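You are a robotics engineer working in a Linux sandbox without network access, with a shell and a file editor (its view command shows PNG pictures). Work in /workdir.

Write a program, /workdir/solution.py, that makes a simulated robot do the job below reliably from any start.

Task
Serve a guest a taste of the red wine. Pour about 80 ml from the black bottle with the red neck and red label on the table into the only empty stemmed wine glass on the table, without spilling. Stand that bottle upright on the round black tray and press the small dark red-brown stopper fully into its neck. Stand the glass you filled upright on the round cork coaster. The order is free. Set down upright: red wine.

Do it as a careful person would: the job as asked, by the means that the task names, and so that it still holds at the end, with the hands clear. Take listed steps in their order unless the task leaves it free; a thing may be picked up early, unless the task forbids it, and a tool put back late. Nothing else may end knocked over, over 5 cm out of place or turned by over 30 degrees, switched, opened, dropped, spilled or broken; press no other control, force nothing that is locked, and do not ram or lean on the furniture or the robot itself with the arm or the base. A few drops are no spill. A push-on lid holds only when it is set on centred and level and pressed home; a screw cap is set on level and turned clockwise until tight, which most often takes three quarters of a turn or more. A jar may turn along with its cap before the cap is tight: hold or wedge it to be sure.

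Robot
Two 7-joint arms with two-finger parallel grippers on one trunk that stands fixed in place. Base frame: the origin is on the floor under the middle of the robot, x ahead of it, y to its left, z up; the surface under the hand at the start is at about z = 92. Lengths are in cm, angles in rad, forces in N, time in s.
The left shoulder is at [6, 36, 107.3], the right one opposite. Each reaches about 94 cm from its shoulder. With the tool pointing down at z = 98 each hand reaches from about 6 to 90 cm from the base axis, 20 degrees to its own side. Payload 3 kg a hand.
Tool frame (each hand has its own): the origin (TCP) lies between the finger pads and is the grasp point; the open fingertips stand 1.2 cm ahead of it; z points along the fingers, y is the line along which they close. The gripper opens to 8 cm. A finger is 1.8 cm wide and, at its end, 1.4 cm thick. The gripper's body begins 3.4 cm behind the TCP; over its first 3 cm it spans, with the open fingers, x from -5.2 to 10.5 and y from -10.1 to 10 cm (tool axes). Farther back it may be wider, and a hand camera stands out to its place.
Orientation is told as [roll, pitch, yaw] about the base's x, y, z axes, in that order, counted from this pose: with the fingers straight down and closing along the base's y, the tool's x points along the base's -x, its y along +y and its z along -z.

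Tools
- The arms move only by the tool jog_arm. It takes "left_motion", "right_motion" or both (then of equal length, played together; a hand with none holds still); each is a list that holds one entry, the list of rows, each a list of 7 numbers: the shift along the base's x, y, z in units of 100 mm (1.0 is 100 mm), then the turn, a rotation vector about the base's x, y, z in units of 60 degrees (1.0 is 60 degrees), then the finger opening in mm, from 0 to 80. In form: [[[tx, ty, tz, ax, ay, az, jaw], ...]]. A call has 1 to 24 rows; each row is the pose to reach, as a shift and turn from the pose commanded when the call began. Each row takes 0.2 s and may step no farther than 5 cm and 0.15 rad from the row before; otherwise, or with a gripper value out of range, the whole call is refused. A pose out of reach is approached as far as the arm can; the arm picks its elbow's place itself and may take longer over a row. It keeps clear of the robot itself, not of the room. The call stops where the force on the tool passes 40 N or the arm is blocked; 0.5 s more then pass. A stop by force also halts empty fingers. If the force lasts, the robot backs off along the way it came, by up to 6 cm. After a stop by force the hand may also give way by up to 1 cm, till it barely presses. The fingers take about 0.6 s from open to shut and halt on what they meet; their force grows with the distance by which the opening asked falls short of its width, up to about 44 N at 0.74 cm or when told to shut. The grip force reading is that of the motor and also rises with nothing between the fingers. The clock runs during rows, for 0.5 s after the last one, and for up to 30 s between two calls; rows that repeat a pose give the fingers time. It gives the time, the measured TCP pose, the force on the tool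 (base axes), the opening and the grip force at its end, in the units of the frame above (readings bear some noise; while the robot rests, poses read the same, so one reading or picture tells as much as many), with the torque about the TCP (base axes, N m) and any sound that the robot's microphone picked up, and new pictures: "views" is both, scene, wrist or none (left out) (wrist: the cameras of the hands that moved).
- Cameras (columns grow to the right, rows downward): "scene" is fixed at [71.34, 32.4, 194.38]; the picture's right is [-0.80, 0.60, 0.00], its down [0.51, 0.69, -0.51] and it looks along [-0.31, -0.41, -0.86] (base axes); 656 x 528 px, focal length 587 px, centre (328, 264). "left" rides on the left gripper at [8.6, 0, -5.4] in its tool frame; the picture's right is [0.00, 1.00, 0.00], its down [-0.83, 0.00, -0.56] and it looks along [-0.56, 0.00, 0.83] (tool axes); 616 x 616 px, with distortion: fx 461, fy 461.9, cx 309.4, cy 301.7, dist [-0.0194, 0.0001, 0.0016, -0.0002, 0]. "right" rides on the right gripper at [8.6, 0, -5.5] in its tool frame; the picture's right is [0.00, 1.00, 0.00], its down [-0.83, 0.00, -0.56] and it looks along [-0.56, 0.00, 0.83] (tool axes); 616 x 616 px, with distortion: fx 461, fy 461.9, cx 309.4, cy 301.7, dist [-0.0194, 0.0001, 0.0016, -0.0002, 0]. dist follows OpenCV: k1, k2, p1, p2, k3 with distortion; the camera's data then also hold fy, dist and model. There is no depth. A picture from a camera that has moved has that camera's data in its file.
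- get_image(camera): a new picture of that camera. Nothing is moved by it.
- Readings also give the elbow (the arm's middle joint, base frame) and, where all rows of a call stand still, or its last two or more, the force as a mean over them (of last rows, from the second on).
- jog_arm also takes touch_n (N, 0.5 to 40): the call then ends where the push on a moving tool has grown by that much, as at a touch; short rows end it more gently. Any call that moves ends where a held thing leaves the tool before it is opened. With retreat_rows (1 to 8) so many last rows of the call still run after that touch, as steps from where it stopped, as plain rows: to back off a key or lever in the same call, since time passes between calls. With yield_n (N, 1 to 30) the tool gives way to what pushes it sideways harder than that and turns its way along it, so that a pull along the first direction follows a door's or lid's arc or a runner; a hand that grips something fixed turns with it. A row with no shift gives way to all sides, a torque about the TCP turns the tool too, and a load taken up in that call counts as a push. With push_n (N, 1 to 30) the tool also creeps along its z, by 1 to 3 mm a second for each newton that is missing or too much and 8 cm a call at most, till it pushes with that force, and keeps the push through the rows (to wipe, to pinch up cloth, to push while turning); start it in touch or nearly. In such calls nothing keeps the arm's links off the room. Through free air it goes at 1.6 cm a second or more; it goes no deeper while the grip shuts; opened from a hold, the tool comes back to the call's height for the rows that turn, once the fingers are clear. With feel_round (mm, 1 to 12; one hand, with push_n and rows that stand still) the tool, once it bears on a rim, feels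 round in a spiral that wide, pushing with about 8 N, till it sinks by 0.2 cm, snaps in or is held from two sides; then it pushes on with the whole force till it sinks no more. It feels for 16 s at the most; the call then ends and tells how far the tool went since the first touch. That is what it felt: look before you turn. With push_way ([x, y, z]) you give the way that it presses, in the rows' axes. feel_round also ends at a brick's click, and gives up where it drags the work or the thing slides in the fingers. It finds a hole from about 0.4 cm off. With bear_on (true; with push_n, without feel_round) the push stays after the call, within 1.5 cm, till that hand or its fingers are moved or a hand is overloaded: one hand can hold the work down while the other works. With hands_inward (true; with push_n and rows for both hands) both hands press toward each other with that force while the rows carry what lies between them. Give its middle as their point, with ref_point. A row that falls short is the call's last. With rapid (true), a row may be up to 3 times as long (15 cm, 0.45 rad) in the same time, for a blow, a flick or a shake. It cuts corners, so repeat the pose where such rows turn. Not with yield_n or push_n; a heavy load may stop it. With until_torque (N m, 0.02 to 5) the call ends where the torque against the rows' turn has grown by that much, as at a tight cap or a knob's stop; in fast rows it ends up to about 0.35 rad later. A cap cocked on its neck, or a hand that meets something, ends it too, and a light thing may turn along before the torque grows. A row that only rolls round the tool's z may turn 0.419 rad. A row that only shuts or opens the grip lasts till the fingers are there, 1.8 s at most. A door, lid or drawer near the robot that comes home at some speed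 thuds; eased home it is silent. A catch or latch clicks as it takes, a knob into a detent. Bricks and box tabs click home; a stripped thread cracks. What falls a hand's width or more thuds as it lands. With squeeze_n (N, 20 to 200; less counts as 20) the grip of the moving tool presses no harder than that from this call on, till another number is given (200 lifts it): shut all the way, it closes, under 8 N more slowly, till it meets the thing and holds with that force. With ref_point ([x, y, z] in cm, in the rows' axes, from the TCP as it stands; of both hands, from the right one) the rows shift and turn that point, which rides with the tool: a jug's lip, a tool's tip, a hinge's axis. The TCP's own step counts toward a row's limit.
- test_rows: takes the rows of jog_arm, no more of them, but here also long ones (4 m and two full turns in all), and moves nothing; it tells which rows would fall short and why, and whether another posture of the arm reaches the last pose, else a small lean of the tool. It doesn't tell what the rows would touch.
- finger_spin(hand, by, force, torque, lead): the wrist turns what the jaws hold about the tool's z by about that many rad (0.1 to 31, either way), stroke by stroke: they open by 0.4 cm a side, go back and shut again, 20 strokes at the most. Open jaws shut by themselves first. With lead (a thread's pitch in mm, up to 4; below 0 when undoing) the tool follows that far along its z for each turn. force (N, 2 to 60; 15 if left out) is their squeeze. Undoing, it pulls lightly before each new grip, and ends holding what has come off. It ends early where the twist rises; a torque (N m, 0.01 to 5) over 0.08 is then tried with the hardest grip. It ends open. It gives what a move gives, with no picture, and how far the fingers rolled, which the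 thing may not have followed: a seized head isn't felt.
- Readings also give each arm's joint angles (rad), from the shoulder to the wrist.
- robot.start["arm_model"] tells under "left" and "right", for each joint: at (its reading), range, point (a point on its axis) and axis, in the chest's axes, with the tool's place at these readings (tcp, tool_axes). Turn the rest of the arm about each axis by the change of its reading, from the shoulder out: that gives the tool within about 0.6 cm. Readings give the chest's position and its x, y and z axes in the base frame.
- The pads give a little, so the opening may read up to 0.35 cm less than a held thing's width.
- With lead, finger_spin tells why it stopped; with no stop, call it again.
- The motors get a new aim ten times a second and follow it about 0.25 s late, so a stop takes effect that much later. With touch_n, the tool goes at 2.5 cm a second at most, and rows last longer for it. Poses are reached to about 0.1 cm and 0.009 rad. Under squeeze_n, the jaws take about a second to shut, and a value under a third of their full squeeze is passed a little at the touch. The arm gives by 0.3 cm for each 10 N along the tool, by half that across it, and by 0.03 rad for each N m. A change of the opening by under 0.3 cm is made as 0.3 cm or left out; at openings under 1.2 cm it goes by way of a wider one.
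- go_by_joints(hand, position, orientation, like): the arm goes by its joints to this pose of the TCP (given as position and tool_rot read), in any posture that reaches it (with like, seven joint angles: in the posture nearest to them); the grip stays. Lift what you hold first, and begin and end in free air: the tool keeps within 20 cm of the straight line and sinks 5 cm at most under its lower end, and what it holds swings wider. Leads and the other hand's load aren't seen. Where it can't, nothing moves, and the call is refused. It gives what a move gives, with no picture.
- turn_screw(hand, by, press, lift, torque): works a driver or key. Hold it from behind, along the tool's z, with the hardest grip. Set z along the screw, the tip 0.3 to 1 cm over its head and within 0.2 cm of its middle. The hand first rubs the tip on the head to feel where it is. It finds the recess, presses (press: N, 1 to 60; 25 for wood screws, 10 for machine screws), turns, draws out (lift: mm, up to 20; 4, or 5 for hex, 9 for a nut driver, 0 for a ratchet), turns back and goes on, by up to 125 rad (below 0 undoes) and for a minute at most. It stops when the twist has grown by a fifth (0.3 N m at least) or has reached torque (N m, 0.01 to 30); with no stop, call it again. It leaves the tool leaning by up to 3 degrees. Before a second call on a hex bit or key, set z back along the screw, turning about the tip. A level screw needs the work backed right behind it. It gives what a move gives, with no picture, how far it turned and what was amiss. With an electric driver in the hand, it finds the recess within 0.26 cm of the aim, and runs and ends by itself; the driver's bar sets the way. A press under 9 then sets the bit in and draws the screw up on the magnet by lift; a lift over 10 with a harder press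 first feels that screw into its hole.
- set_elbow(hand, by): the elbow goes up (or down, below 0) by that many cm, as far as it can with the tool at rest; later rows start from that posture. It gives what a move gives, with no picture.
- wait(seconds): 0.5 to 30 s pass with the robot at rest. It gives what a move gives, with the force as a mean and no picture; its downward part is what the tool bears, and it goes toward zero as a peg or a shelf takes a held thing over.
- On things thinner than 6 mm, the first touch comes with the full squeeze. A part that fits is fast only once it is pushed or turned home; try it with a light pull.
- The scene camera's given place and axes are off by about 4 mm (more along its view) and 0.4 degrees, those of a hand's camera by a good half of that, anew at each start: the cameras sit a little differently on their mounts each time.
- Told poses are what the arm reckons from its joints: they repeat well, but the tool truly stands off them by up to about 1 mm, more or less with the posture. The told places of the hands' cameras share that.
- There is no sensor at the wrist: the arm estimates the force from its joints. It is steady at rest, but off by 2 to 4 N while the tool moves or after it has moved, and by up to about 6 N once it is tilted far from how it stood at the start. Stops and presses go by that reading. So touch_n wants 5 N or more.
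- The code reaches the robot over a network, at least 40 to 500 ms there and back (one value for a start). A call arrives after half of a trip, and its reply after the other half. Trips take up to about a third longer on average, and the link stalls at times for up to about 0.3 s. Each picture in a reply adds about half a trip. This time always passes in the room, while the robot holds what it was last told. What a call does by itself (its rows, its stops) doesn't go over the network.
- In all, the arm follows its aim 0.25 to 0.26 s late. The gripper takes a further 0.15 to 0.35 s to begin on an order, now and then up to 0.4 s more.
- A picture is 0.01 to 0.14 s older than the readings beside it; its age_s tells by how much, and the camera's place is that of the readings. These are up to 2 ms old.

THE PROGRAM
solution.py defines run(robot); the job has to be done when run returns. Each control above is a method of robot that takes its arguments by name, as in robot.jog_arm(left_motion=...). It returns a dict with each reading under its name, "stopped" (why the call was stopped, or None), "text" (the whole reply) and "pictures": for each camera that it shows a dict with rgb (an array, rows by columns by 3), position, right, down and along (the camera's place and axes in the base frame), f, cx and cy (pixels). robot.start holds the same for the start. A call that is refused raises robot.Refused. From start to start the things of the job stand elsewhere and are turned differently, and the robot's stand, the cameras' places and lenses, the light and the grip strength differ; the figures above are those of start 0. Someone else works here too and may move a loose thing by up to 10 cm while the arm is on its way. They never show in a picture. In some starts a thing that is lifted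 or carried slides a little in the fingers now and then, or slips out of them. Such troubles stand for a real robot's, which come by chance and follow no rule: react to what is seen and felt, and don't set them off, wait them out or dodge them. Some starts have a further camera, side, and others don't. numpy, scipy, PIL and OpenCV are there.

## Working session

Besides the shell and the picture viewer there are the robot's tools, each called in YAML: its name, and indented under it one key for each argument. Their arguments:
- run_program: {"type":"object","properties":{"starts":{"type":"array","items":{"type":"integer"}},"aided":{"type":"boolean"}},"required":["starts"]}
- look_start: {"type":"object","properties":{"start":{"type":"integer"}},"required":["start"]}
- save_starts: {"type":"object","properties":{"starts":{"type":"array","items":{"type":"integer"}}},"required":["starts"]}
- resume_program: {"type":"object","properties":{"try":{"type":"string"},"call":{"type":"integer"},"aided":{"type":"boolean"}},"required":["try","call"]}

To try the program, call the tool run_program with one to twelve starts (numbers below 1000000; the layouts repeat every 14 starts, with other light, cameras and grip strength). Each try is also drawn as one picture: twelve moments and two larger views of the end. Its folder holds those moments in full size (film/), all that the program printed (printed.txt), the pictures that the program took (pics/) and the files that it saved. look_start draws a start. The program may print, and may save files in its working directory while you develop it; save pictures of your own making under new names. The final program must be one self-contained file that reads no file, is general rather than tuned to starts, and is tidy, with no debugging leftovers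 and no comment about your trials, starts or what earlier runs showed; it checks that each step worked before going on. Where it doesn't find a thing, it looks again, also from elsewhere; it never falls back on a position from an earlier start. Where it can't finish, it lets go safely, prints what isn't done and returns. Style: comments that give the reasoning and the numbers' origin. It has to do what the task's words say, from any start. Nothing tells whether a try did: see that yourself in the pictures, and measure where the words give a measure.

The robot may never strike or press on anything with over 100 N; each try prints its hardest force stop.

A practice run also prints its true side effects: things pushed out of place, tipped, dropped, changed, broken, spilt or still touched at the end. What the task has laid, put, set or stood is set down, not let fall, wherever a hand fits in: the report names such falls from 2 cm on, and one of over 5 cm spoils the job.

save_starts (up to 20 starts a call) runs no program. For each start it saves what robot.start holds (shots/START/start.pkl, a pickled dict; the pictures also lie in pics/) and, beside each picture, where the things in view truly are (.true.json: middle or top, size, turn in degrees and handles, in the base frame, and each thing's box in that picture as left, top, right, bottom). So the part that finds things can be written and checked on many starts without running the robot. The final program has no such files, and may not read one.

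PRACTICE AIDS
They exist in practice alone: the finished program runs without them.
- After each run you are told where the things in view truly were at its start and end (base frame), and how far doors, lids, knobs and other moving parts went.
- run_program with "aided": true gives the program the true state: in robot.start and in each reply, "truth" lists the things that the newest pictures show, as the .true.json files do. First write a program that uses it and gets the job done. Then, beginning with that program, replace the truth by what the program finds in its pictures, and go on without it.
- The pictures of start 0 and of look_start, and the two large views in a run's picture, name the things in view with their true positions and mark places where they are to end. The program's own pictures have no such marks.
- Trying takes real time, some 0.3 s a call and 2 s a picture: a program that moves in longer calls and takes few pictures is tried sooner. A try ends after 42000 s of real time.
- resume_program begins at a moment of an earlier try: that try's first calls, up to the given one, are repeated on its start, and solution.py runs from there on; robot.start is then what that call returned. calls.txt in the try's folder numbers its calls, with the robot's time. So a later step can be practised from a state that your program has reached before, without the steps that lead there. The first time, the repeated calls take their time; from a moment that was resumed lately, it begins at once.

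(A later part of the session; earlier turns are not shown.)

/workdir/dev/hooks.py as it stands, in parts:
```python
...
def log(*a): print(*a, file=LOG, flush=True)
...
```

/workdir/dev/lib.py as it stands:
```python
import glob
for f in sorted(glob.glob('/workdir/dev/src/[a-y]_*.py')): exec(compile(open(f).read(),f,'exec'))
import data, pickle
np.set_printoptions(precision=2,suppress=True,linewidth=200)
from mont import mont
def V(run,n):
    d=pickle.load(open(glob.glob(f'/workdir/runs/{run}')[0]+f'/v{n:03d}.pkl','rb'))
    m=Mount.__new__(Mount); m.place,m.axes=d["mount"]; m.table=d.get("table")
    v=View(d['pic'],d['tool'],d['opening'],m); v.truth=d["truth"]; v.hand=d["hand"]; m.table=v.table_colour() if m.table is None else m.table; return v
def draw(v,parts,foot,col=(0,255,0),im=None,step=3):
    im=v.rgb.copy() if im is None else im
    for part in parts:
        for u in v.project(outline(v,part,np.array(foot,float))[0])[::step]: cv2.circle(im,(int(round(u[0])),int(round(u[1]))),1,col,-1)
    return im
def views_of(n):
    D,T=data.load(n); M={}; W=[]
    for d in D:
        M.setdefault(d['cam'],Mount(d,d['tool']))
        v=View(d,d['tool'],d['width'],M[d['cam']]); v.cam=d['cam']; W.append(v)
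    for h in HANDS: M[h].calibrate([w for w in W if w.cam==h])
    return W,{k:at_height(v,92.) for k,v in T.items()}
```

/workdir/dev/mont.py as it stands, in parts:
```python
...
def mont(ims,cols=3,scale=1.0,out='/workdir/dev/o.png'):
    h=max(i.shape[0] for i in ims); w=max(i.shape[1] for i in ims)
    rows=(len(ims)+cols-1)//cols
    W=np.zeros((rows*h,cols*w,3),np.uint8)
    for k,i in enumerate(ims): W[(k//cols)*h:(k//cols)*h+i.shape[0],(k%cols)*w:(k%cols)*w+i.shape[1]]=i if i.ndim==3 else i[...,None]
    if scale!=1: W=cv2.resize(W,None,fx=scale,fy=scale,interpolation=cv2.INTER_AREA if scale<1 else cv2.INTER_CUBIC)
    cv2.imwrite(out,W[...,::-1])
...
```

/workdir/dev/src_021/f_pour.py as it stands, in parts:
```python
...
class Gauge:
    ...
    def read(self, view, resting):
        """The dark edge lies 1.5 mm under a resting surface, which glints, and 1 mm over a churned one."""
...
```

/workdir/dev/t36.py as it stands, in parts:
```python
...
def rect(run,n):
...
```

run_program:
  starts: [28,29,30,32,33,34,36,37,38,39,40,41]
  aided: true

```text
start 28: the program ran to its end; ended at 473 s after 278 calls; force stops 0; side effects: none; picture: runs/021_start28/film.png
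truly, at the start (base frame, cm): red wine bottle middle [71.6, -8.0, 108.6], turned -160.0 degrees; white wine glass middle [73.3, 3.6, 102.6], turned -91.0 degrees; round tray middle [50.3, 2.2, 93.2], turned -88.0 degrees; coaster middle [27.5, -27.7, 92.3], turned 16.0 degrees; red wine stopper middle [32.0, 12.0, 93.7], turned -90.0 degrees
truly, at the end (base frame, cm): red wine bottle middle [50.2, 2.2, 109.0], turned -146.0 degrees; white wine glass middle [27.3, -27.4, 103.2], turned -107.0 degrees; round tray middle [50.3, 2.2, 93.2], turned -88.0 degrees; coaster middle [27.5, -27.7, 92.3], turned 16.0 degrees
Trouble: the left hand lost its hold.
Served 77 ml.

start 29: the program ran to its end; ended at 449 s after 272 calls; force stops 0; side effects: none; picture: runs/021_start29/film.png
truly, at the start (base frame, cm): red wine bottle middle [69.3, -14.4, 108.6], turned 117.0 degrees; white wine glass middle [75.7, 21.6, 102.6], turned 25.0 degrees; round tray middle [53.3, 8.0, 93.2], turned -90.0 degrees; coaster middle [32.8, -33.7, 92.3], turned 65.0 degrees
truly, at the end (base frame, cm): red wine bottle middle [53.3, 8.4, 109.0], turned 140.0 degrees; white wine glass middle [32.8, -34.5, 103.3], turned -48.0 degrees; round tray middle [53.2, 8.0, 93.2], turned -90.0 degrees; coaster middle [32.8, -33.7, 92.3], turned 65.0 degrees
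Not done: pouring 80 ml (the glass holds 100 ml).

start 30: the program ran to its end; ended at 377 s after 298 calls; force stops 0; side effects: none; picture: runs/021_start30/film.png
truly, at the start (base frame, cm): red wine bottle middle [72.9, -25.3, 108.6], turned 119.0 degrees; white wine glass middle [75.1, 23.5, 102.6], turned -114.0 degrees; round tray middle [53.3, 13.0, 93.2], turned -90.0 degrees; coaster middle [31.5, -9.4, 92.3], turned 16.0 degrees
truly, at the end (base frame, cm): red wine bottle middle [53.0, 13.2, 109.0], turned 172.0 degrees; white wine glass middle [31.6, -9.6, 103.2], turned -134.0 degrees; round tray middle [53.2, 13.0, 93.2], turned -90.0 degrees; coaster middle [31.5, -9.4, 92.3], turned 16.0 degrees; red wine stopper middle [53.0, 13.2, 125.6], turned -82.0 degrees
Served 87 ml.

start 32: the program ran to its end; ended at 519 s after 317 calls; force stops 0; side effects: none; picture: runs/021_start32/film.png
truly, at the start (base frame, cm): red wine bottle middle [75.7, -30.0, 108.6], turned 93.0 degrees; white wine glass middle [66.1, -11.9, 102.6], turned -97.0 degrees; round tray middle [52.1, 13.6, 93.2], turned -7.0 degrees; coaster middle [32.8, -25.3, 92.3], turned 139.0 degrees
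truly, at the end (base frame, cm): red wine bottle middle [52.4, 13.6, 109.0], turned 166.0 degrees; white wine glass middle [32.9, -25.5, 103.2], turned -82.0 degrees; round tray middle [52.1, 13.6, 93.2], turned -7.0 degrees; coaster middle [32.8, -25.3, 92.3], turned 139.0 degrees
Trouble: something is in the way under the glass.
Served 84 ml.

start 33: the program ran to its end; ended at 381 s after 303 calls; force stops 0; side effects: none; picture: runs/021_start33/film.png
truly, at the start (base frame, cm): red wine bottle middle [86.4, -24.0, 108.6], turned 18.0 degrees; white wine glass middle [76.3, 19.1, 102.6], turned -9.0 degrees; round tray middle [53.3, 13.0, 93.2], turned -90.0 degrees; coaster middle [29.8, 5.0, 92.3], turned -130.0 degrees; spittoon middle [57.0, -41.0, 100.3], turned -100.0 degrees; dark chocolate middle [50.9, -22.9, 93.3], turned -157.0 degrees; dark chocolate middle [52.1, -19.9, 93.3], turned 109.0 degrees; dark chocolate middle [53.9, -24.1, 93.3], turned -66.0 degrees; dark chocolate middle [55.1, -21.1, 93.3], turned 23.0 degrees; small dish middle [53.0, -22.0, 93.0], turned -90.0 degrees
truly, at the end (base frame, cm): red wine bottle middle [53.2, 13.0, 109.0], turned 60.0 degrees; white wine glass middle [29.8, 5.2, 103.3], turned -19.0 degrees; round tray middle [53.2, 13.0, 93.2], turned -90.0 degrees; coaster middle [29.8, 5.0, 92.3], turned -130.0 degrees; red wine stopper middle [53.2, 13.0, 125.6], turned -80.0 degrees
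Not done: pouring 80 ml (the glass holds 98 ml).

start 34: the program ran to its end; ended at 371 s after 312 calls; force stops 0; side effects: none; picture: runs/021_start34/film.png
truly, at the start (base frame, cm): red wine bottle middle [66.5, -16.3, 108.6], turned -115.0 degrees; white wine glass middle [74.1, 15.4, 102.6], turned 90.0 degrees; round tray middle [53.3, 8.0, 93.2], turned -90.0 degrees; coaster middle [25.7, -5.0, 92.3], turned -57.0 degrees
truly, at the end (base frame, cm): red wine bottle middle [53.6, 8.4, 109.0], turned -93.0 degrees; white wine glass middle [25.5, -5.2, 103.3], turned 54.0 degrees; round tray middle [53.2, 8.0, 93.2], turned -90.0 degrees; coaster middle [25.7, -5.0, 92.3], turned -57.0 degrees; red wine stopper middle [53.6, 8.4, 125.6], turned -78.0 degrees
Served 91 ml.

start 36: the program ran to its end; ended at 396 s after 322 calls; force stops 0; side effects: none; picture: runs/021_start36/film.png
truly, at the start (base frame, cm): red wine bottle middle [72.4, -19.7, 108.6], turned 147.0 degrees; white wine glass middle [74.0, 0.4, 102.6], turned -90.0 degrees; round tray middle [52.7, 1.9, 93.2], turned -177.0 degrees; coaster middle [26.9, -30.2, 92.3], turned 35.0 degrees
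truly, at the end (base frame, cm): red wine bottle middle [52.6, 2.5, 109.0], turned 173.0 degrees; white wine glass middle [27.0, -30.1, 103.2], turned -74.0 degrees; round tray middle [52.7, 1.9, 93.2], turned -177.0 degrees; coaster middle [26.9, -30.2, 92.3], turned 35.0 degrees
truly, parts that move: right table drawer slides from 0 (shut) to 340 (open) mm: 0 at the start, 0 to 0 on the way, 0 at the end
Trouble: the bottle slid 2.0 cm through the fingers.
Served 87 ml.

start 37: the program ran to its end; ended at 436 s after 337 calls; force stops 0; side effects: none; picture: runs/021_start37/film.png
truly, at the start (base frame, cm): red wine bottle middle [85.0, -11.7, 108.6], turned 113.0 degrees; white wine glass middle [77.7, 14.5, 102.6], turned -5.0 degrees; round tray middle [55.3, 20.0, 93.2], turned 94.0 degrees; coaster middle [30.2, 4.6, 92.3], turned -132.0 degrees
truly, at the end (base frame, cm): red wine bottle middle [55.5, 20.3, 109.0], turned 159.0 degrees; white wine glass middle [30.1, 4.6, 103.2], turned 5.0 degrees; round tray middle [55.3, 20.0, 93.2], turned 94.0 degrees; coaster middle [30.2, 4.6, 92.3], turned -132.0 degrees; red wine stopper middle [55.5, 20.3, 125.6], turned -84.0 degrees
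Trouble: something is in the way under the glass.
While letting go, something is in the way under the glass.
Served 89 ml.

start 38: the program ran to its end; ended at 381 s after 322 calls; force stops 0; side effects: none; picture: runs/021_start38/film.png
truly, at the start (base frame, cm): red wine bottle middle [75.0, -1.8, 108.6], turned -163.0 degrees; white wine glass middle [74.5, 10.6, 102.6], turned 169.0 degrees; round tray middle [53.2, 8.0, 93.2], turned -90.0 degrees; coaster middle [25.9, -10.0, 92.3], turned 151.0 degrees; dark chocolate middle [52.1, -24.9, 93.3], turned 109.0 degrees; dark chocolate middle [55.1, -26.1, 93.3], turned 23.0 degrees; spittoon middle [57.0, -46.0, 100.3], turned -100.0 degrees; dark chocolate middle [50.9, -27.9, 93.3], turned -157.0 degrees; dark chocolate middle [53.9, -29.1, 93.3], turned -66.0 degrees; small dish middle [53.0, -27.0, 93.0], turned -90.0 degrees; jar lid middle [51.2, 43.3, 98.1], turned -96.0 degrees
truly, at the end (base frame, cm): red wine bottle middle [53.3, 8.1, 109.0], turned -146.0 degrees; white wine glass middle [26.0, -10.2, 103.2], turned 139.0 degrees; round tray middle [53.2, 8.0, 93.2], turned -90.0 degrees; coaster middle [25.9, -10.0, 92.3], turned 151.0 degrees; red wine stopper middle [53.3, 8.1, 125.6], turned -81.0 degrees
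Not done: pouring 80 ml (the glass holds 98 ml).

start 39: the program ran to its end; ended at 323 s after 266 calls; force stops 0; side effects: none; picture: runs/021_start39/film.png
truly, at the start (base frame, cm): red wine bottle middle [74.7, -23.2, 108.6], turned 151.0 degrees; white wine glass middle [81.2, 1.8, 102.6], turned -96.0 degrees; round tray middle [57.8, 10.2, 93.2], turned -103.0 degrees; coaster middle [32.0, -33.2, 92.3], turned 31.0 degrees
truly, at the end (base frame, cm): red wine bottle middle [56.5, 4.2, 109.0], turned 179.0 degrees; white wine glass middle [32.1, -33.2, 103.2], turned -141.0 degrees; round tray middle [57.8, 10.2, 93.2], turned -104.0 degrees; coaster middle [32.0, -33.2, 92.3], turned 31.0 degrees; dark chocolate middle [55.9, -27.9, 93.3], turned -157.0 degrees; dark chocolate middle [57.1, -24.9, 93.3], turned 109.0 degrees; spittoon middle [62.0, -46.0, 100.3], turned -100.0 degrees; dark chocolate middle [58.9, -29.1, 93.3], turned -66.0 degrees; small dish middle [58.0, -27.0, 93.0], turned -90.0 degrees; dark chocolate middle [60.1, -26.1, 93.3], turned 23.0 degrees; red wine stopper middle [56.5, 4.2, 125.6], turned -71.0 degrees
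Trouble: the left arm didn't get there: it fell short.
Stopping, because the left arm didn't get there: it fell short.
Served 89 ml.

start 40: the program ran to its end; ended at 427 s after 307 calls; force stops 0; side effects: none; picture: runs/021_start40/film.png
truly, at the start (base frame, cm): red wine bottle middle [55.4, -7.1, 108.6], turned 81.0 degrees; white wine glass middle [74.4, 17.9, 102.6], turned 101.0 degrees; round tray middle [51.1, 14.4, 93.2], turned -87.0 degrees; coaster middle [28.1, -17.6, 92.3], turned -154.0 degrees
truly, at the end (base frame, cm): red wine bottle middle [50.8, 14.8, 109.0], turned 95.0 degrees; white wine glass middle [28.3, -17.9, 103.2], turned 77.0 degrees; round tray middle [51.1, 14.4, 93.2], turned -87.0 degrees; coaster middle [28.1, -17.6, 92.3], turned -154.0 degrees
Trouble: the left hand lost its hold.
Served 80 ml.

start 41: the program ran to its end; ended at 561 s after 294 calls; force stops 0; side effects: none; picture: runs/021_start41/film.png
truly, at the start (base frame, cm): red wine bottle middle [79.5, -30.0, 108.6], turned -169.0 degrees; white wine glass middle [70.7, -13.5, 102.6], turned 153.0 degrees; round tray middle [53.2, 8.0, 93.2], turned -90.0 degrees; coaster middle [33.5, -30.2, 92.3], turned -45.0 degrees; red wine stopper middle [32.0, 12.0, 93.7], turned -90.0 degrees
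truly, at the end (base frame, cm): red wine bottle middle [53.3, 8.2, 109.0], turned -101.0 degrees; white wine glass middle [33.8, -30.4, 103.2], turned -173.0 degrees; round tray middle [53.2, 8.0, 93.2], turned -90.0 degrees; coaster middle [33.5, -30.2, 92.3], turned -45.0 degrees
Trouble: the right hand lost its hold.
Trouble: the left hand lost its hold.
Served 87 ml.
```

```bash
cd /workdir/runs; for n in 28 29 30 32 33 34 36 37 38 39 40 41; do echo "=== $n"; grep -E ' flow | poured ' 021_start$n/log.txt | sed -E 's/ +v[0-9]+ //; s/score.*//' | awk '{print}' | python3 -c "
import sys,re
rows=[]
for l in sys.stdin:
    v=[float(x) for x in re.findall(r'-?[\d.]+',l.split('[')[1])]
    if l.startswith('poured'):
        k=[i for i,r in enumerate(rows) if r[2]>2]; s=max((k[0] if k else 0)-1,0); t0=rows[s][0]
        print(' cyc %.2f'%rows[-1][5],' '.join('%.1f:%.1f/%.0f(%.0f,%.1f)'%(r[0]-t0,r[1],r[2],r[3],r[4]) for r in rows[s:]),'=> %.0f'%v[0]); rows=[]
    else: rows.append(v)
"; done
```

```text
=== 28
 cyc 1.50 0.0:86.4/0(0,0.0) 1.6:87.0/4(3,0.7) 3.1:87.2/5(5,1.2) 4.7:87.5/23(18,4.5) 6.3:87.6/40(37,8.0) 7.9:87.7/38(44,7.3) 9.4:87.7/40(42,3.1) 11.0:87.9/41(40,0.4) 12.5:88.2/62(56,4.8) 14.1:88.2/61(64,5.4) => 77
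=== 29
 cyc 1.50 0.0:86.9/0(0,0.0) 1.7:87.5/7(5,1.4) 3.3:87.8/20(17,4.2) 4.9:88.0/30(29,6.2) 6.5:88.0/40(40,6.6) 8.0:88.1/55(53,7.3) 9.7:88.1/52(57,5.2) 11.4:88.2/60(60,3.4) 13.0:88.2/61(61,1.4) 14.5:88.4/62(63,2.0) 16.2:88.5/71(69,2.2) 17.8:88.5/85(82,5.0) => 100
=== 30
 cyc 0.90 0.0:84.3/0(0,0.0) 0.9:84.6/2(1,0.3) 1.9:85.0/3(2,0.6) 2.9:85.2/18(11,2.9) 3.8:85.3/6(11,2.6) 4.8:85.4/26(20,4.7) 5.8:85.5/10(18,2.8) 6.8:85.6/18(19,2.2) 7.7:85.8/41(30,4.0) 8.7:85.8/27(32,4.5) 9.7:85.9/31(33,2.9) 10.6:86.1/42(41,5.5) 11.6:86.1/44(44,4.0) 12.6:86.2/54(49,3.7) 13.5:86.3/57(58,6.5) 14.5:86.3/61(63,6.0) 15.5:86.3/65(66,4.9) 16.4:86.3/55(63,2.9) 17.4:86.3/71(67,2.5) 18.3:86.3/73(71,2.9) 19.3:86.4/69(71,2.3) 20.2:86.4/74(74,2.6) 21.2:86.4/71(75,2.5) => 87
=== 32
 cyc 1.40 0.0:86.1/1(1,0.3) 1.5:86.7/15(11,3.2) 2.9:86.8/28(25,6.7) 4.3:86.9/34(36,7.7) 5.6:86.9/33(36,4.4) 7.0:87.1/42(41,3.2) 8.5:87.2/45(45,3.2) 9.9:87.4/51(52,4.0) 11.3:87.5/64(61,4.8) 12.9:87.5/78(77,7.6) => 84
=== 33
 cyc 1.00 0.0:84.8/2(1,0.3) 0.9:85.2/3(2,0.6) 1.9:85.3/10(7,1.8) 2.9:85.5/25(18,4.6) 3.9:85.5/28(27,6.3) 4.9:85.6/35(36,7.4) 5.9:85.6/45(45,8.3) 6.9:85.6/51(52,7.8) 7.9:85.6/55(56,6.6) 8.9:85.6/58(61,6.2) 9.8:85.6/60(62,4.8) 10.8:85.6/62(63,3.3) 11.8:85.7/61(63,2.1) 12.8:85.7/71(68,2.6) 13.8:85.7/65(68,2.0) 14.8:85.8/74(72,2.6) 15.8:85.8/69(72,1.9) 16.7:85.8/73(73,1.8) 17.7:85.9/71(72,0.5) 18.7:85.9/73(73,0.8) 19.7:86.0/76(74,0.5) 20.7:86.0/76(76,1.4) 21.9:86.1/85(82,2.3) => 98
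=== 34
 cyc 0.90 0.0:87.7/0(0,0.0) 1.0:88.0/16(8,2.4) 1.9:88.2/21(17,4.8) 2.9:88.2/18(21,5.1) 3.8:88.3/28(28,5.9) 4.7:88.4/33(33,5.9) 5.7:88.4/34(34,4.1) 6.6:88.5/38(38,4.2) 7.5:88.6/34(39,3.6) 8.4:88.7/42(41,2.6) 9.4:88.8/48(45,3.1) 10.4:89.0/51(50,3.8) 11.3:89.1/52(54,3.9) 12.2:89.1/58(58,4.6) 13.1:89.2/52(57,2.5) 14.1:89.3/64(61,2.7) 15.1:89.3/73(68,4.2) 16.0:89.3/81(78,6.0) => 91
=== 36
 cyc 0.80 0.0:84.8/0(0,0.0) 0.9:85.1/2(1,0.3) 1.7:85.5/5(3,0.8) 2.6:85.6/13(8,2.0) 3.5:85.7/11(11,2.6) 4.4:85.8/20(17,3.8) 5.4:86.0/27(25,4.9) 6.2:86.0/34(32,5.8) 7.1:86.1/51(44,7.8) 8.0:86.1/47(50,7.7) 8.9:86.1/57(58,8.5) 9.8:86.1/51(59,6.6) 10.7:86.1/50(57,4.3) 11.5:86.1/54(55,2.5) 12.4:86.2/54(53,0.6) 13.3:86.3/57(56,1.1) 14.2:86.4/62(58,1.3) 15.1:86.5/65(64,2.9) 16.0:86.6/74(71,4.2) 16.8:86.5/73(74,4.2) => 87
=== 37
 cyc 0.90 0.0:85.2/0(0,0.0) 0.9:85.6/10(5,1.5) 2.0:85.7/20(15,4.0) 3.0:85.8/21(22,5.3) 3.9:85.9/22(25,5.4) 4.8:85.9/34(32,6.1) 5.8:86.0/41(39,5.8) 6.7:86.0/47(45,6.2) 7.6:86.1/48(51,6.7) 8.6:86.1/51(54,5.9) 9.5:86.2/54(55,4.0) 10.4:86.2/54(55,2.7) 11.5:86.3/57(57,2.1) 12.4:86.4/65(62,3.1) 13.4:86.5/69(67,3.8) 14.3:86.5/74(73,4.6) => 89
=== 38
 cyc 0.80 0.0:86.2/0(0,0.0) 0.9:86.6/5(2,0.7) 1.8:86.7/0(2,0.4) 2.6:87.1/4(3,0.7) 3.5:87.2/18(12,3.2) 4.4:87.3/15(15,3.2) 5.3:87.4/18(18,3.7) 6.2:87.5/28(25,4.6) 7.1:87.6/34(33,6.0) 7.9:87.7/41(39,6.2) 8.8:87.7/45(44,6.0) 9.7:87.8/47(50,6.7) 10.6:87.8/45(51,5.4) 11.5:87.8/54(54,4.3) 12.4:87.9/58(57,3.9) 13.3:88.0/58(59,3.3) 14.1:88.0/61(61,3.3) 15.0:88.1/60(63,3.0) 15.9:88.1/65(65,3.0) 16.8:88.1/64(65,1.9) 17.7:88.2/71(68,2.2) 18.5:88.2/74(72,2.9) 19.4:88.2/83(79,4.1) => 98
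=== 39
 cyc 0.80 0.0:85.1/1(0,0.2) 0.9:85.4/8(4,1.1) 1.8:85.5/22(14,3.4) 2.7:85.6/25(22,5.2) 3.5:85.7/25(27,5.9) 4.4:85.8/34(34,6.8) 5.3:85.8/35(38,6.4) 6.2:85.8/38(40,5.1) 7.1:85.9/41(42,3.8) 8.0:86.0/48(47,4.3) 8.8:86.1/48(49,4.2) 9.7:86.2/52(52,3.7) 10.6:86.3/52(54,3.5) 11.5:86.3/61(59,3.9) 12.4:86.4/65(64,4.2) 13.3:86.4/65(66,3.8) 14.1:86.4/69(70,4.1) 15.0:86.4/83(78,5.2) => 89
=== 40
 cyc 1.10 0.0:87.4/0(0,0.0) 1.1:87.8/13(8,2.3) 2.2:88.0/23(19,5.2) 3.3:88.1/9(17,3.7) 4.5:88.2/12(15,1.8) 5.6:88.4/15(13,-0.7) 6.7:88.6/26(19,1.0) 7.8:88.8/38(34,6.4) 8.9:88.9/34(38,6.1) 10.2:88.9/45(46,6.1) 11.3:89.0/50(50,4.7) 12.4:89.1/60(57,5.0) 13.6:89.1/64(65,6.4) => 80
=== 41
 cyc 1.70 0.0:85.4/0(0,0.0) 1.9:86.1/15(12,4.0) 3.7:86.3/40(38,10.7) 5.5:86.2/42(46,7.7) 7.5:86.2/45(45,1.5) 9.2:86.5/62(60,5.3) 11.1:86.5/65(68,5.5) => 87
```

```bash
cd /workdir/runs; for n in 28 29 30 32 33 34 36 37 38 39 40 41; do echo -n "$n: "; grep STEP 021_start$n/log.txt | awk '{printf "%s@%s(%s) ", $2,$5,$3}'; echo; done; for n in 1 2 3 7 12; do echo -n "019_$n: "; grep STEP 019_start$n/log.txt | awk '{printf "%s@%s(%s) ", $2,$5,$3}'; echo; done; ls -l --time-style=full-iso 021_start*/film.png | awk '{print $7,$9}'
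```

```text
28: survey@04:57:43(0.0) serve@04:58:37(21.8) let_go@05:00:45(118.8) serve@05:00:51(124.3) stopper@06:22:34(297.6) deliver@06:26:29(365.8) 
29: survey@04:58:34(0.0) serve@04:59:46(20.8) stopper@06:37:53(258.5) deliver@06:41:47(331.9) 
30: survey@04:58:29(0.0) serve@04:59:39(19.6) stopper@06:43:12(226.3) deliver@06:46:10(286.8) 
32: survey@04:58:32(0.0) serve@04:59:37(20.9) stopper@06:29:27(260.1) deliver@06:33:30(327.0) let_go@06:35:32(369.6) survey@06:39:39(390.3) deliver@06:46:13(405.6) 
33: survey@04:58:08(0.0) serve@04:59:20(18.6) stopper@06:46:49(230.6) deliver@06:49:42(292.6) 
34: survey@04:57:43(0.0) serve@04:58:30(18.7) stopper@06:23:59(224.0) deliver@06:27:32(285.6) 
36: survey@04:58:07(0.0) serve@04:59:17(18.3) let_go@05:01:46(92.7) serve@05:02:15(103.8) stopper@06:34:53(243.1) deliver@06:38:33(305.3) 
37: survey@04:58:08(0.0) serve@04:59:17(18.9) let_go@05:00:23(64.1) survey@05:00:44(80.0) serve@05:01:09(94.1) stopper@06:42:20(291.4) deliver@06:45:16(351.5) 
38: survey@04:57:43(0.0) serve@04:58:30(18.0) stopper@06:32:59(234.5) deliver@06:36:22(295.6) 
39: survey@04:58:34(0.0) serve@04:59:43(19.1) stopper@06:34:42(221.2) deliver@06:37:58(278.7) let_go@06:39:48(319.6) 
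40: survey@04:58:08(0.0) serve@04:59:12(19.6) stopper@06:17:22(230.9) let_go@06:19:11(263.1) stopper@06:19:31(269.1) deliver@06:23:16(331.7) 
41: survey@04:57:44(0.0) serve@04:58:29(23.1) let_go@04:59:45(72.6) serve@04:59:51(78.5) stopper@06:39:36(323.3) let_go@06:41:27(360.5) stopper@06:41:46(367.6) deliver@06:45:23(441.4) 
019_1: survey@00:15:45(0.0) serve@00:16:30(17.9) stopper@01:05:39(205.0) deliver@01:08:35(260.7) let_go@01:10:25(303.4) survey@01:10:29(306.2) deliver@01:11:16(330.5) 
019_2: survey@00:16:09(0.0) serve@00:17:15(23.0) stopper@01:05:52(248.1) deliver@01:09:12(315.9) 
019_3: survey@00:15:45(0.0) serve@00:16:43(20.5) stopper@02:03:22(406.4) deliver@02:05:54(472.8) let_go@02:06:35(490.0) survey@02:06:46(495.7) deliver@02:07:31(511.6) 
019_7: survey@00:16:06(0.0) serve@00:17:12(18.2) stopper@02:28:15(409.7) deliver@02:30:46(467.7) 
019_12: survey@00:15:44(0.0) serve@00:16:42(17.8) stopper@01:04:05(205.5) deliver@01:06:57(261.4) let_go@01:08:49(306.2) survey@01:08:52(308.6) deliver@01:09:39(333.7) 
00:00:00.000000000 021_start28/film.png
00:00:00.000000000 021_start29/film.png
00:00:00.000000000 021_start30/film.png
00:00:00.000000000 021_start32/film.png
00:00:00.000000000 021_start33/film.png
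00:00:00.000000000 021_start34/film.png
00:00:00.000000000 021_start36/film.png
00:00:00.000000000 021_start37/film.png
00:00:00.000000000 021_start38/film.png
00:00:00.000000000 021_start39/film.png
00:00:00.000000000 021_start40/film.png
00:00:00.000000000 021_start41/film.png
```

```bash
cd /workdir/runs; for n in 32 37; do echo "== $n"; grep -n -B16 -A14 -m1 'TROUBLE' 021_start$n/log.txt | cut -c1-230; done; echo == 39; grep -n -B10 -A14 -m1 'TROUBLE' 021_start39/log.txt | cut -c1-400
```

```text
== 32
195- 338.2 jog_ l [ 52.17  21.39 126.89] q[ 0.4 -0.5 -0.1  2.3  0.1  0.9 -3.5] F[-3. -3. -0.] w8.0    
196-   v072 glass [52.29 21.14 92.4 ] score 0.117  err [-0.01 -0.06  0.  ] 0.0
197- 342.1 jog_ l [ 52.22  21.08 117.39] q[ 0.4 -0.5 -0.1  2.5  0.1  0.7 -3.5] F[-0. -3.  2.] w8.0    
198-   v073 glass [52.25 21.16 92.4 ] score 0.072  err [-0.05 -0.04  0.  ] 0.0
199- 347.0 jog_ l [ 52.25  21.15 112.87] q[ 0.5 -0.5 -0.2  2.6  0.1  0.5 -3.5] F[-3. -2. -1.] w8.0 {'touch_n': 7}   
200- 349.0 jog_ l [ 52.27  21.19 112.9 ] q[ 0.5 -0.5 -0.2  2.6  0.1  0.5 -3.5] F[-3. -2.  0.] w7.54 {'squeeze_n': 25}   
201- 351.2 jog_ l [ 52.29  21.16 116.99] q[ 0.5 -0.5 -0.2  2.5  0.1  0.6 -3.5] F[-2. -1. -4.] w7.52    
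202-   v074 sag [-0.1] score 0.333 
203- 357.3 jog_ l [ 36.97 -11.83 117.01] q[ 0.6 -0.2  0.4  2.2 -0.   0.6 -2.9] F[ 0. -3. -6.] w7.51    
204- 359.0 jog_ l [ 36.92 -12.97 117.  ] q[ 0.6 -0.2  0.4  2.2 -0.   0.6 -2.9] F[ 1. -4. -3.] w7.51    
205-   v075 sag [-0.24] score 0.403 
206- 360.4 jog_ l [ 37.02 -13.02 117.05] q[ 0.6 -0.2  0.4  2.2 -0.   0.6 -2.9] F[-3. -2. -4.] w7.51    
207-   v076 coaster [ 32.77 -25.3   92.  ] score 0.525  err [-0.03  0.    0.  ] 0.0
208- 364.7 jog_ l [ 32.72 -25.34 116.9 ] q[ 0.7  0.1  0.5  1.9 -0.3  0.7 -2.7] F[ 0. -4. -4.] w7.51    
209-   v077 coaster [ 32.85 -25.29  92.  ] score 0.014 NOT FOUND err [0.05 0.01 0.  ] 0.0
210- 368.4 jog_ l [ 32.78 -25.32 116.45] q[ 0.7  0.1  0.5  1.9 -0.3  0.7 -2.7] F[-0. -4. -4.] w7.51 {'touch_n': 5} stopped in row 5 (left hand): the force on the tool changed by as much as was asked; the commanded pose now lies on
211:TROUBLE something is in the way under the glass
212-STEP let_go 369.6 wall 06:35:32
213- 370.8 jog_ r [ 24.78 -71.33 137.98] q[-1.  -0.7 -0.1  2.1 -0.1  1.2 -3.1] F[ 1.  1. -0.] w8.0    
214- 371.8 jog_ l [ 32.77 -25.33 116.73] q[ 0.7  0.1  0.5  1.9 -0.3  0.7 -2.7] F[ 0. -4. -5.] w7.51    
215- 377.4 jog_ l [ 40.82  13.11 116.73] q[ 0.6 -0.7  0.   2.7  0.1  0.7 -3.3] F[-1. -5. -4.] w7.51    
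216- 379.9 jog_ l [ 52.27  21.2  116.78] q[ 0.5 -0.5 -0.2  2.5  0.1  0.6 -3.5] F[-1. -4. -2.] w7.51    
217- 383.6 jog_ l [ 52.2   21.15 112.98] q[ 0.5 -0.5 -0.2  2.6  0.1  0.5 -3.5] F[-2. -4. -2.] w7.51 {'touch_n': 5} stopped in row 14 (left hand): the force on the tool changed by as much as was asked; the commanded pose now lies o
218- 386.4 jog_ l [ 52.2   21.15 112.99] q[ 0.5 -0.5 -0.2  2.6  0.1  0.5 -3.5] F[-2. -4.  0.] w8.0    
219- 389.1 jog_ l [ 52.2   21.14 137.96] q[ 0.5 -0.5 -0.2  1.9  0.   1.2 -3.4] F[-2. -3. -1.] w8.0    
220- 390.3 jog_ l [ 52.18  21.15 138.  ] q[ 0.5 -0.5 -0.2  1.9  0.   1.2 -3.4] F[-1. -4. -2.] w8.0    
221-STEP survey 390.3 wall 06:39:39
222- 391.9 swing2 l ok [ 42.14  28.6  140.     0.    70.   180.  ] q[ 0.3 -0.7 -0.   1.9 -0.1  1.5 -2.9] like[ 0.2 -0.7  0.   1.9 -0.1  1.5 -2.9]
223- 395.7 swing2 r ok [ 42.14 -17.4  140.     0.    70.   180.  ] q[ 0.5 -0.5  0.1  1.8 -0.1  1.5 -2.6] like[ 0.5 -0.5  0.1  1.8 -0.1  1.5 -2.6]
224- 397.7 swing2 r ok [ 62.14 -21.4  140.     0.    54.   180.  ] q[ 0.3 -0.2  0.   1.7 -0.2  1.1 -2.8] like[ 0.3 -0.2  0.   1.7 -0.2  1.1 -2.8]
225- 401.1 swing2 r ok [ 24.78 -71.33 138.   -62.    60.   180.  ] q[-1.  -0.7 -0.1  2.1 -0.1  1.2 -3.1] like[-1.  -0.7 -0.   2.1 -0.   1.2 -3.1]
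== 37
15-   v007 glass [77.7  14.42 92.  ] score 0.035  err [ 0.   -0.08  0.  ] 0.0
16-  39.6 jog_ l [ 77.71  14.43 126.37] q[ 0.3  0.2  0.   1.6 -0.4  0.6 -2.6] F[1. 0. 2.] w8.0    
17-   v008 glass [77.73 14.45 92.  ] score 0.034  err [ 0.03 -0.05  0.  ] 0.0
18-  43.0 jog_ l [ 77.76  14.54 117.  ] q[ 0.3  0.3 -0.   1.7 -0.5  0.4 -2.5] F[1. 0. 2.] w8.0    
19-   v009 glass [77.56 14.5  92.  ] score 0.029  err [-0.14 -0.    0.  ] 0.0
20-  47.4 jog_ l [ 77.53  14.5  112.48] q[ 0.3  0.3 -0.   1.8 -0.6  0.3 -2.4] F[0. 0. 2.] w8.0 {'touch_n': 7}   
21-  49.1 jog_ l [ 77.53  14.5  112.48] q[ 0.3  0.3 -0.   1.8 -0.6  0.3 -2.4] F[0. 0. 2.] w7.45 {'squeeze_n': 25}   
22-  51.1 jog_ l [ 77.6   14.46 117.08] q[ 0.3  0.3 -0.   1.7 -0.5  0.4 -2.5] F[ 0.  0. -0.] w7.45    
23-   v010 sag [-0.31] score 0.391 
24-  53.4 jog_ l [ 67.97  20.04 116.89] q[ 0.3 -0.  -0.1  2.1 -0.7  0.4 -2.2] F[-1.  2.  1.] w7.45    
25-   v011 sag [-0.87] score 0.370 
26-  54.4 jog_ l [ 68.02  19.96 117.06] q[ 0.3 -0.  -0.1  2.1 -0.7  0.4 -2.2] F[1. 1. 1.] w7.45    
27-   v012 tray [55.28 19.82 92.  ] score 0.101  err [-0.02 -0.18  0.  ] 0.0
28-  58.3 jog_ l [ 55.25  27.51 116.95] q[ 0.3 -0.5 -0.1  2.5 -0.8  0.6 -2. ] F[-0.  0.  1.] w7.45    
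29-   v013 tray [55.41 20.   92.  ] score 0.212  err [ 0.11 -0.    0.  ] 0.0
30-  63.0 jog_ l [ 55.29  27.5  113.89] q[ 0.3 -0.4 -0.   2.5 -0.9  0.5 -1.9] F[-1. -1.  2.] w7.02 {'touch_n': 5} stopped in row 13 (left hand): the force on the tool changed by as much as was asked; the commanded pose now lies on
31:TROUBLE something is in the way under the glass
32-STEP let_go 64.1 wall 05:00:23
33-  65.1 jog_ r [ 24.81 -71.29 138.  ] q[-1.  -0.7 -0.1  2.1 -0.1  1.2 -3.1] F[ 0.  2. -0.] w8.0    
34-  66.2 jog_ l [ 55.32  27.58 116.1 ] q[ 0.3 -0.5 -0.1  2.5 -0.9  0.6 -1.9] F[-1.  2. -0.] w7.02    
35-  70.0 jog_ l [ 77.57  14.49 116.15] q[ 0.3  0.3 -0.   1.8 -0.5  0.4 -2.5] F[-0.  1. -1.] w7.02    
36-  72.7 jog_ l [ 77.56  14.43 113.48] q[ 0.3  0.3 -0.   1.8 -0.5  0.3 -2.5] F[1. 0. 2.] w7.02 {'touch_n': 5} stopped in row 11 (left hand): the force on the tool changed by as much as was asked; the commanded pose now lies on th
37-  75.2 jog_ l [ 77.49  14.43 113.46] q[ 0.3  0.3 -0.   1.8 -0.6  0.3 -2.4] F[ 0. -0.  2.] w7.02 {'touch_n': 5} stopped in row 4 (left hand): the force on the tool changed by as much as was asked; the commanded pose now lies on 
38-  77.6 jog_ l [ 77.49  14.43 113.46] q[ 0.3  0.3 -0.   1.8 -0.6  0.3 -2.4] F[ 0. -0.  2.] w8.0    
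39-  80.0 jog_ l [ 77.55  14.45 137.95] q[ 0.3  0.3  0.1  1.2 -0.3  0.9 -2.7] F[-0. -1.  0.] w8.0    
40-STEP survey 80.0 wall 05:00:44
41-  82.5 swing2 l ok [ 42.14  28.6  140.     0.    70.   180.  ] q[ 0.2 -0.7  0.   1.9 -0.1  1.5 -2.9] like[ 0.2 -0.7  0.   1.9 -0.1  1.5 -2.9]
42-  85.8 swing2 r ok [ 42.14 -17.4  140.     0.    70.   180.  ] q[ 0.5 -0.5  0.1  1.8 -0.1  1.5 -2.6] like[ 0.5 -0.5  0.1  1.8 -0.1  1.5 -2.6]
43-  87.3 swing2 r ok [ 62.14 -21.4  140.     0.    54.   180.  ] q[ 0.3 -0.2  0.   1.7 -0.2  1.1 -2.8] like[ 0.3 -0.2  0.   1.7 -0.2  1.1 -2.8]
44-  90.3 swing2 r ok [ 24.79 -71.33 138.   -62.    60.   180.  ] q[-1.  -0.7 -0.1  2.1 -0.1  1.2 -3.1] like[-1.  -0.7 -0.   2.1 -0.   1.2 -3.1]
45-  91.8 swing2 l ok [ 62.14  28.6  140.     0.    54.   180.  ] q[ 0.2 -0.3 -0.   1.7 -0.1  1.  -3. ] like[ 0.1 -0.3  0.   1.7 -0.1  1.  -3. ]
== 39
236- 303.3 jog_ l [ 40.96  -9.88 116.99] q[ 0.6 -0.   0.4  1.9 -0.2  1.2 -2. ] F[-1.  2. -4.] w7.5    
237- 305.5 jog_ l [ 41.01 -22.96 117.04] q[ 0.7  0.3  0.4  1.5 -0.4  1.3 -2.1] F[ 0.  3. -4.] w7.5    
238-   v092 sag [-0.24] score 0.346 
239- 306.4 jog_ l [ 41.05 -22.97 116.94] q[ 0.7  0.3  0.4  1.4 -0.4  1.3 -2.1] F[ 1.  3. -4.] w7.5    
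240-   v093 coaster [ 31.99 -33.12  92.  ] score 0.199  err [-0.01  0.08  0.  ] 0.0
241- 310.6 jog_ l [ 31.96 -33.17 117.04] q[ 0.9  0.6  0.5  1.1 -0.5  1.4 -2.2] F[-0.  1. -3.] w7.5    
242-   v094 coaster [ 31.99 -33.16  92.  ] score 0.053 NOT FOUND err [-0.01  0.04  0.  ] 0.0
243- 315.3 jog_ l [ 32.03 -33.2  113.11] q[ 0.9  0.5  0.5  1.3 -0.5  1.3 -2.1] F[ 1. -0. -4.] w7.5 {'touch_n': 5} stopped in row 14 (left hand): the force on the tool changed by as much as was asked; the commanded pose now lies on the row's line, as far along as the tool got  
244- 317.5 jog_ l [ 32.01 -33.13 113.15] q[ 0.9  0.5  0.5  1.3 -0.5  1.3 -2.1] F[ 1.  2. -1.] w8.0    
245- 319.6 jog_ l [ 31.91 -33.13 126.22] q[ 1.1  0.8  0.4  0.4 -0.5  1.8 -2.3] F[0. 1. 1.] w8.0    
246:TROUBLE the left arm didn't get there: it fell short
247-STEP let_go 319.6 wall 06:39:48
248- 320.6 jog_ r [ 24.76 -71.29 137.99] q[-1.  -0.7 -0.1  2.1 -0.1  1.2 -3.1] F[-0.  2.  1.] w8.0    
249- 321.5 jog_ l [ 31.94 -33.12 126.19] q[ 1.1  0.8  0.4  0.5 -0.5  1.8 -2.3] F[-2.  1.  0.] w8.0    
250- 322.7 jog_ l [ 31.9  -32.98 126.34] q[ 1.2  0.8  0.4  0.5 -0.5  1.7 -2.3] F[-0.  2. -2.] w8.0    
251-TROUBLE the left arm didn't get there: it fell short
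```

```bash
cd /workdir/dev; cat t36.py; echo ------; cat t36b.py; echo -----; cat t37.py; echo ------; cat t39.py
```

```text
from lib import *
import sys,re
def foot_of(run):
    L=open(f'../runs/{run}/log.txt').read(); L=L[:L.index(' flow ')]
    m=list(re.finditer(r'v(\d+) glass \[([^\]]*)\]',L))[-1]
    return int(m.group(1)),np.array(m.group(2).split(),float)
def rect(run,n):
    v=V(run,n); t=foot_of(run)[1]
    across = at_height(toward(bearing(t - v.eye) + 90), 0.0)
    H=np.arange(14.5,8.5,-0.0125); X=np.arange(-5,5,0.0125*1.4)
    P=t+H[:,None,None]*UP+X[None,:,None]*across
    im=sample(v.rgb,v.project(P)).copy()
    im=(255*(im/255.)**0.6).astype(np.uint8)
    for h in np.arange(9,14.1,.5):
        r=int((14.5-h)/0.0125); im[r,:20]=(0,255,0); im[r,-20:]=(0,255,0); cv2.putText(im,str(h),(22,r+4),0,.4,(0,255,0))
    cv2.putText(im,f'{run} {n} eye {v.eye[2]-t[2]:.2f}',(100,15),0,.5,(0,255,255))
    return im
if __name__=='__main__':
    mont([rect(*a) for a in (('019_start0',30),('019_start0',71),('019_start0',72),('019_start11',30),('019_start11',72),('019_start11',73))],3)
------
from lib import *
import sys
def crop(run,n,foot=None):
    v=V(run,n); t=v.truth['glass'][:3]
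    u=v.project(t+16*UP).astype(int)
    return np.ascontiguousarray(v.rgb[max(u[1]-150,0):u[1]+190,max(u[0]-120,0):u[0]+120][::-1,::-1])
A=eval(sys.argv[1])
mont([cv2.resize(crop(r,n),None,fx=1.25,fy=1.25,interpolation=cv2.INTER_CUBIC) for r,ns in A for n in ns],6)
-----
from lib import *
import re
for d in sorted(glob.glob("../runs/019*")):
    L=open(d+'/log.txt').read(); i=L.index(' poured ')
    F=np.array([m.split() for m in re.findall(r'flow \[([^\]]*)\]',L[:i])],float)
    p=float(re.search(r'poured \[([^\]]*)\]',L).group(1))+11
    k=max(np.argmax(F[:,2]>0)-2,0); F=F[k:]
    after=[l[:7] for l in L[L[:i].rindex(' flow '):i].split('\n') if ' jog_ ' in l]
    print(d[-7:],'cycle',np.diff(F[:,0]).mean().round(2),'final',p,'t',F[:,0]-F[0,0],'tilt',F[:,1],'ml',F[:,2].round(0),'back done',[round(float(x)-F[0,0],1) for x in after])
------
import numpy as np,sys
from multiprocessing import Pool
class Sim:
    def __init__(s,seed):
        r=s.r=np.random.default_rng(seed)
        s.k=r.uniform(5,10); s.c=r.uniform(42,85); s.pw=r.uniform(.65,1.2); s.lag=r.uniform(.4,1); s.th0=r.uniform(81,88); s.trip=r.uniform(.04,.5)
        s.t=0; s.V=0; s.Q=0; s.keys=[(0,75)]; s.tilt=75; s.hist=[(0,0)]; s.bias=r.normal(0,2.5); s.clock=0
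    def adv(s,T):
        n=max(int(T/.05),1); dt=T/n; kt,kv=np.transpose(s.keys[-12:])
        for x in np.interp(s.t+dt*np.arange(n),kt,kv):
            h=max(x-s.th0-s.V/s.c,0); s.Q+=(s.k*h**s.pw-s.Q)*dt/s.lag; s.V+=s.Q*dt
        s.t+=T
    def half(s): return s.trip/2*(1+s.r.exponential(.25))+(s.r.random()<.03)*.3
    def move(s,to,rows=1):
        s.adv(s.half()); s.keys+=[(s.t+.25,s.keys[-1][1]),(s.t+.25+.2*rows,to+s.r.normal(0,.04))]; s.tilt=to; s.adv(.2*rows+.5); s.clock=s.t; s.adv(s.half())
    def read(s,rest=False):
        s.adv(s.half()); v=s.V-.25*s.Q+s.r.normal(0,1+.42*s.Q)*(s.V>1)+(s.r.normal(0,1.2) if rest else s.bias*min(s.V/50,1)); s.adv(s.half()*2+.03); return max(v,0)
def flow(s,held,P):
    times,amounts=[],[]
    while s.tilt<98:
        amounts.append(max(s.read(),held)); times.append(s.clock)
        cycle=min(np.diff(times)[-3:],default=1.0)
        ago=times[-1]-np.array(times); k=ago<P['win']
        rate,amount=np.polyfit(-ago[k],np.array(amounts)[k],1) if k.sum()>2 else (0,amounts[-1])
        rate=max(rate,0)
        spare=(P['aim']-amount)/max(rate,.5)-(P['l0']+P['l1']*cycle)
        if spare<cycle: s.adv(max(spare,0)); return
        wanted=np.clip((80-amount)/P['div'],P['lo'],P['hi']) if amount>2 else P['dry']
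        s.move(s.tilt+np.clip(cycle*(P['g']*(wanted-rate)+rate/P['c']),-.7,.9))
def trial(a):
    seed,P=a; s=Sim(seed); held=0; resume=75; n=0; first=None; tw=0
    while held<80-P['short']:
        s.move(resume,4); flow(s,held,P); resume=s.tilt-P['res']; s.move(75,2); s.adv(2.5); held=s.read(True); n+=1; first=first or s.V
    return s.V,n,s.t,first
def ev(P,N=300):
    R=np.array([trial((i,P)) for i in range(N)])
    return R
B=dict(win=3.9,aim=80,l0=.55,l1=.6,div=4,lo=3,hi=8,dry=12,g=.05,c=45,short=6,res=2)
def show(ch):
    R=ev({**B,**ch}); return f"{ch} mean {R[:,0].mean():.1f} sd {R[:,0].std():.1f} max {R[:,0].max():.0f} p98 {np.percentile(R[:,0],98):.0f} n {R[:,1].mean():.2f} t {R[:,2].mean():.0f} first {R[:,3].mean():.1f}+-{R[:,3].std():.1f}"
if __name__=='__main__':
    C=eval(sys.argv[1])
    with Pool(2) as p: print('\n'.join(p.map(show,C)))
```

```bash
cd /workdir/dev; cat > t56.py <<'E'
from t36 import *
ims=[]
for n in (28,29,30,32,33,34,36,37,38,39,40,41):
    run=f'021_start{n}'; L=open(f'../runs/{run}/log.txt').read()
    m=re.search(r'v(\d+) poured \[([^\]]*)\]',L); im=rect(run,int(m[1])); cv2.putText(im,m[2],(250,40),0,.7,(0,255,255),2); ims.append(im)
mont(ims,4,.75)
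E
python3 t56.py
```

```text
(no output)
```

View /workdir/dev/o.png

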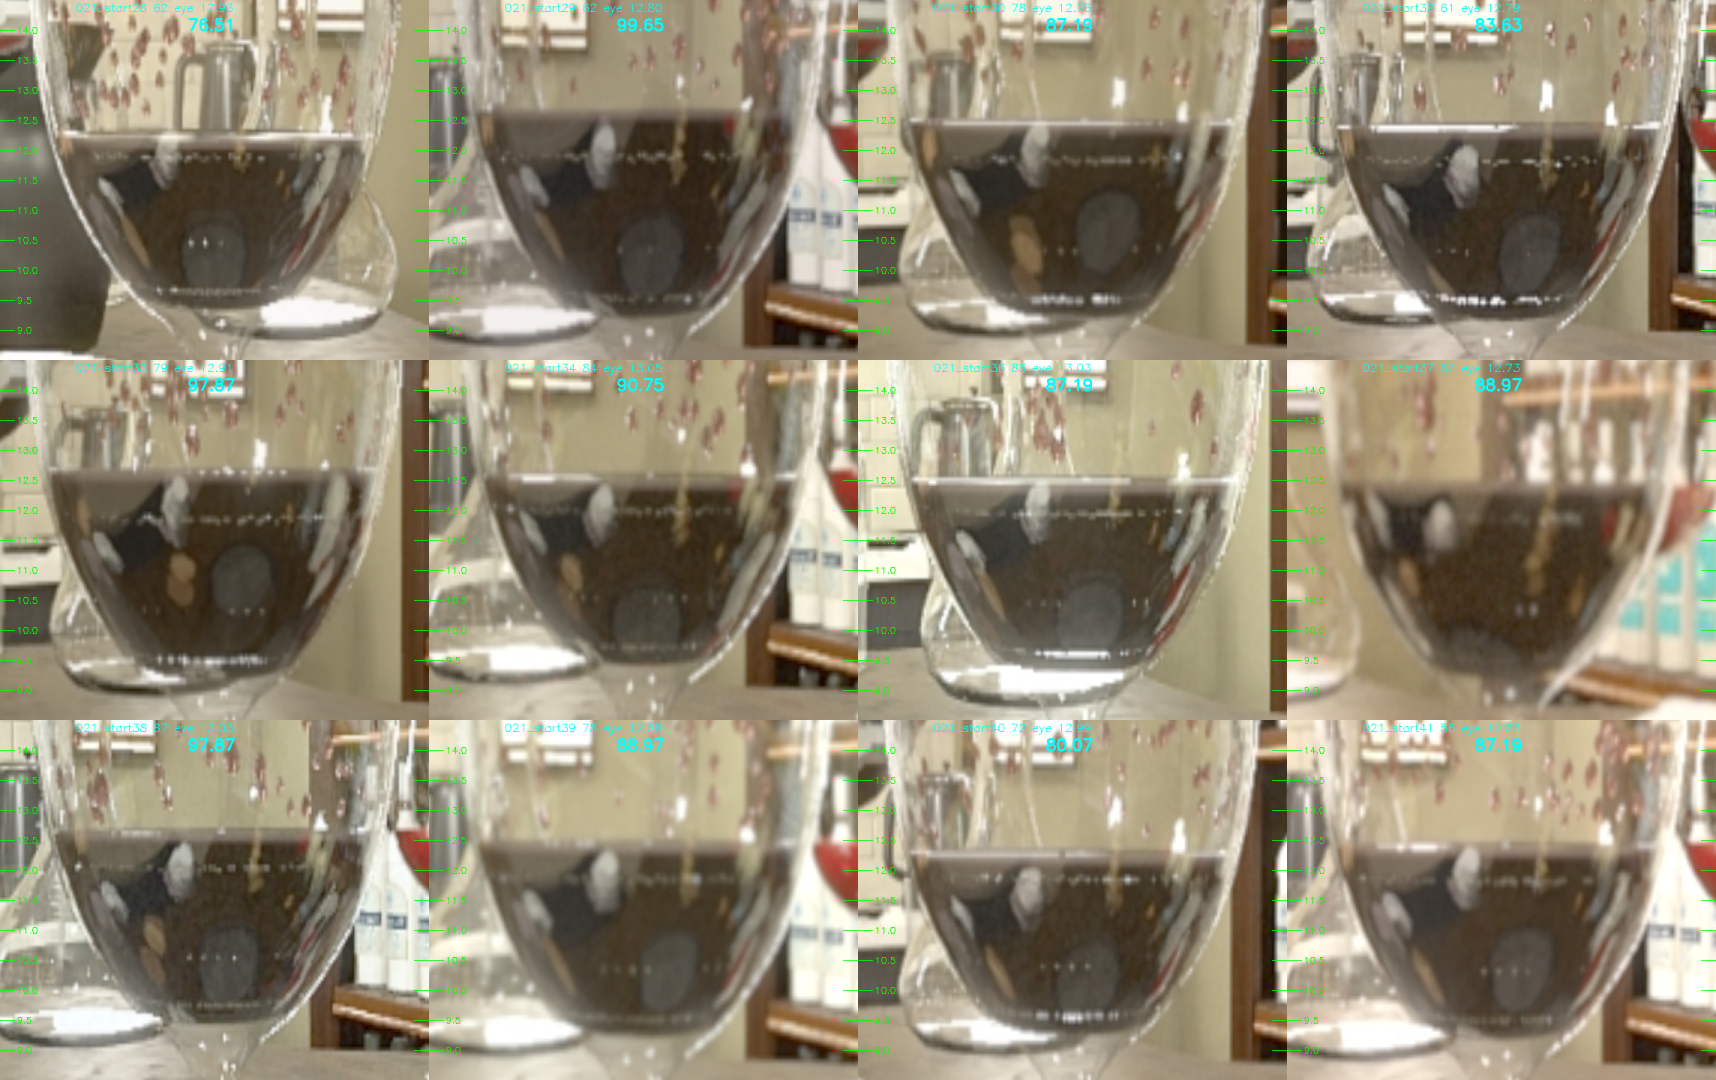

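```bash
cd /workdir/dev; cat > t57.py <<'E'
from t36 import *
ims=[]
for n in eval(sys.argv[1]):
    run=f'021_start{n}'; L=open(f'../runs/{run}/log.txt').read()
    for k,s in re.findall(r'v(\d+) flow \[([^\]]*)\]',L)[-12:]:
        im=rect(run,int(k)); cv2.putText(im,'%.0f'%float(s.split()[2]),(250,50),0,1,(0,255,255),2); ims.append(im[:380])
mont(ims,6,.5)
E
python3 t57.py "(33,38,29)"
```

```text
(no output)
```

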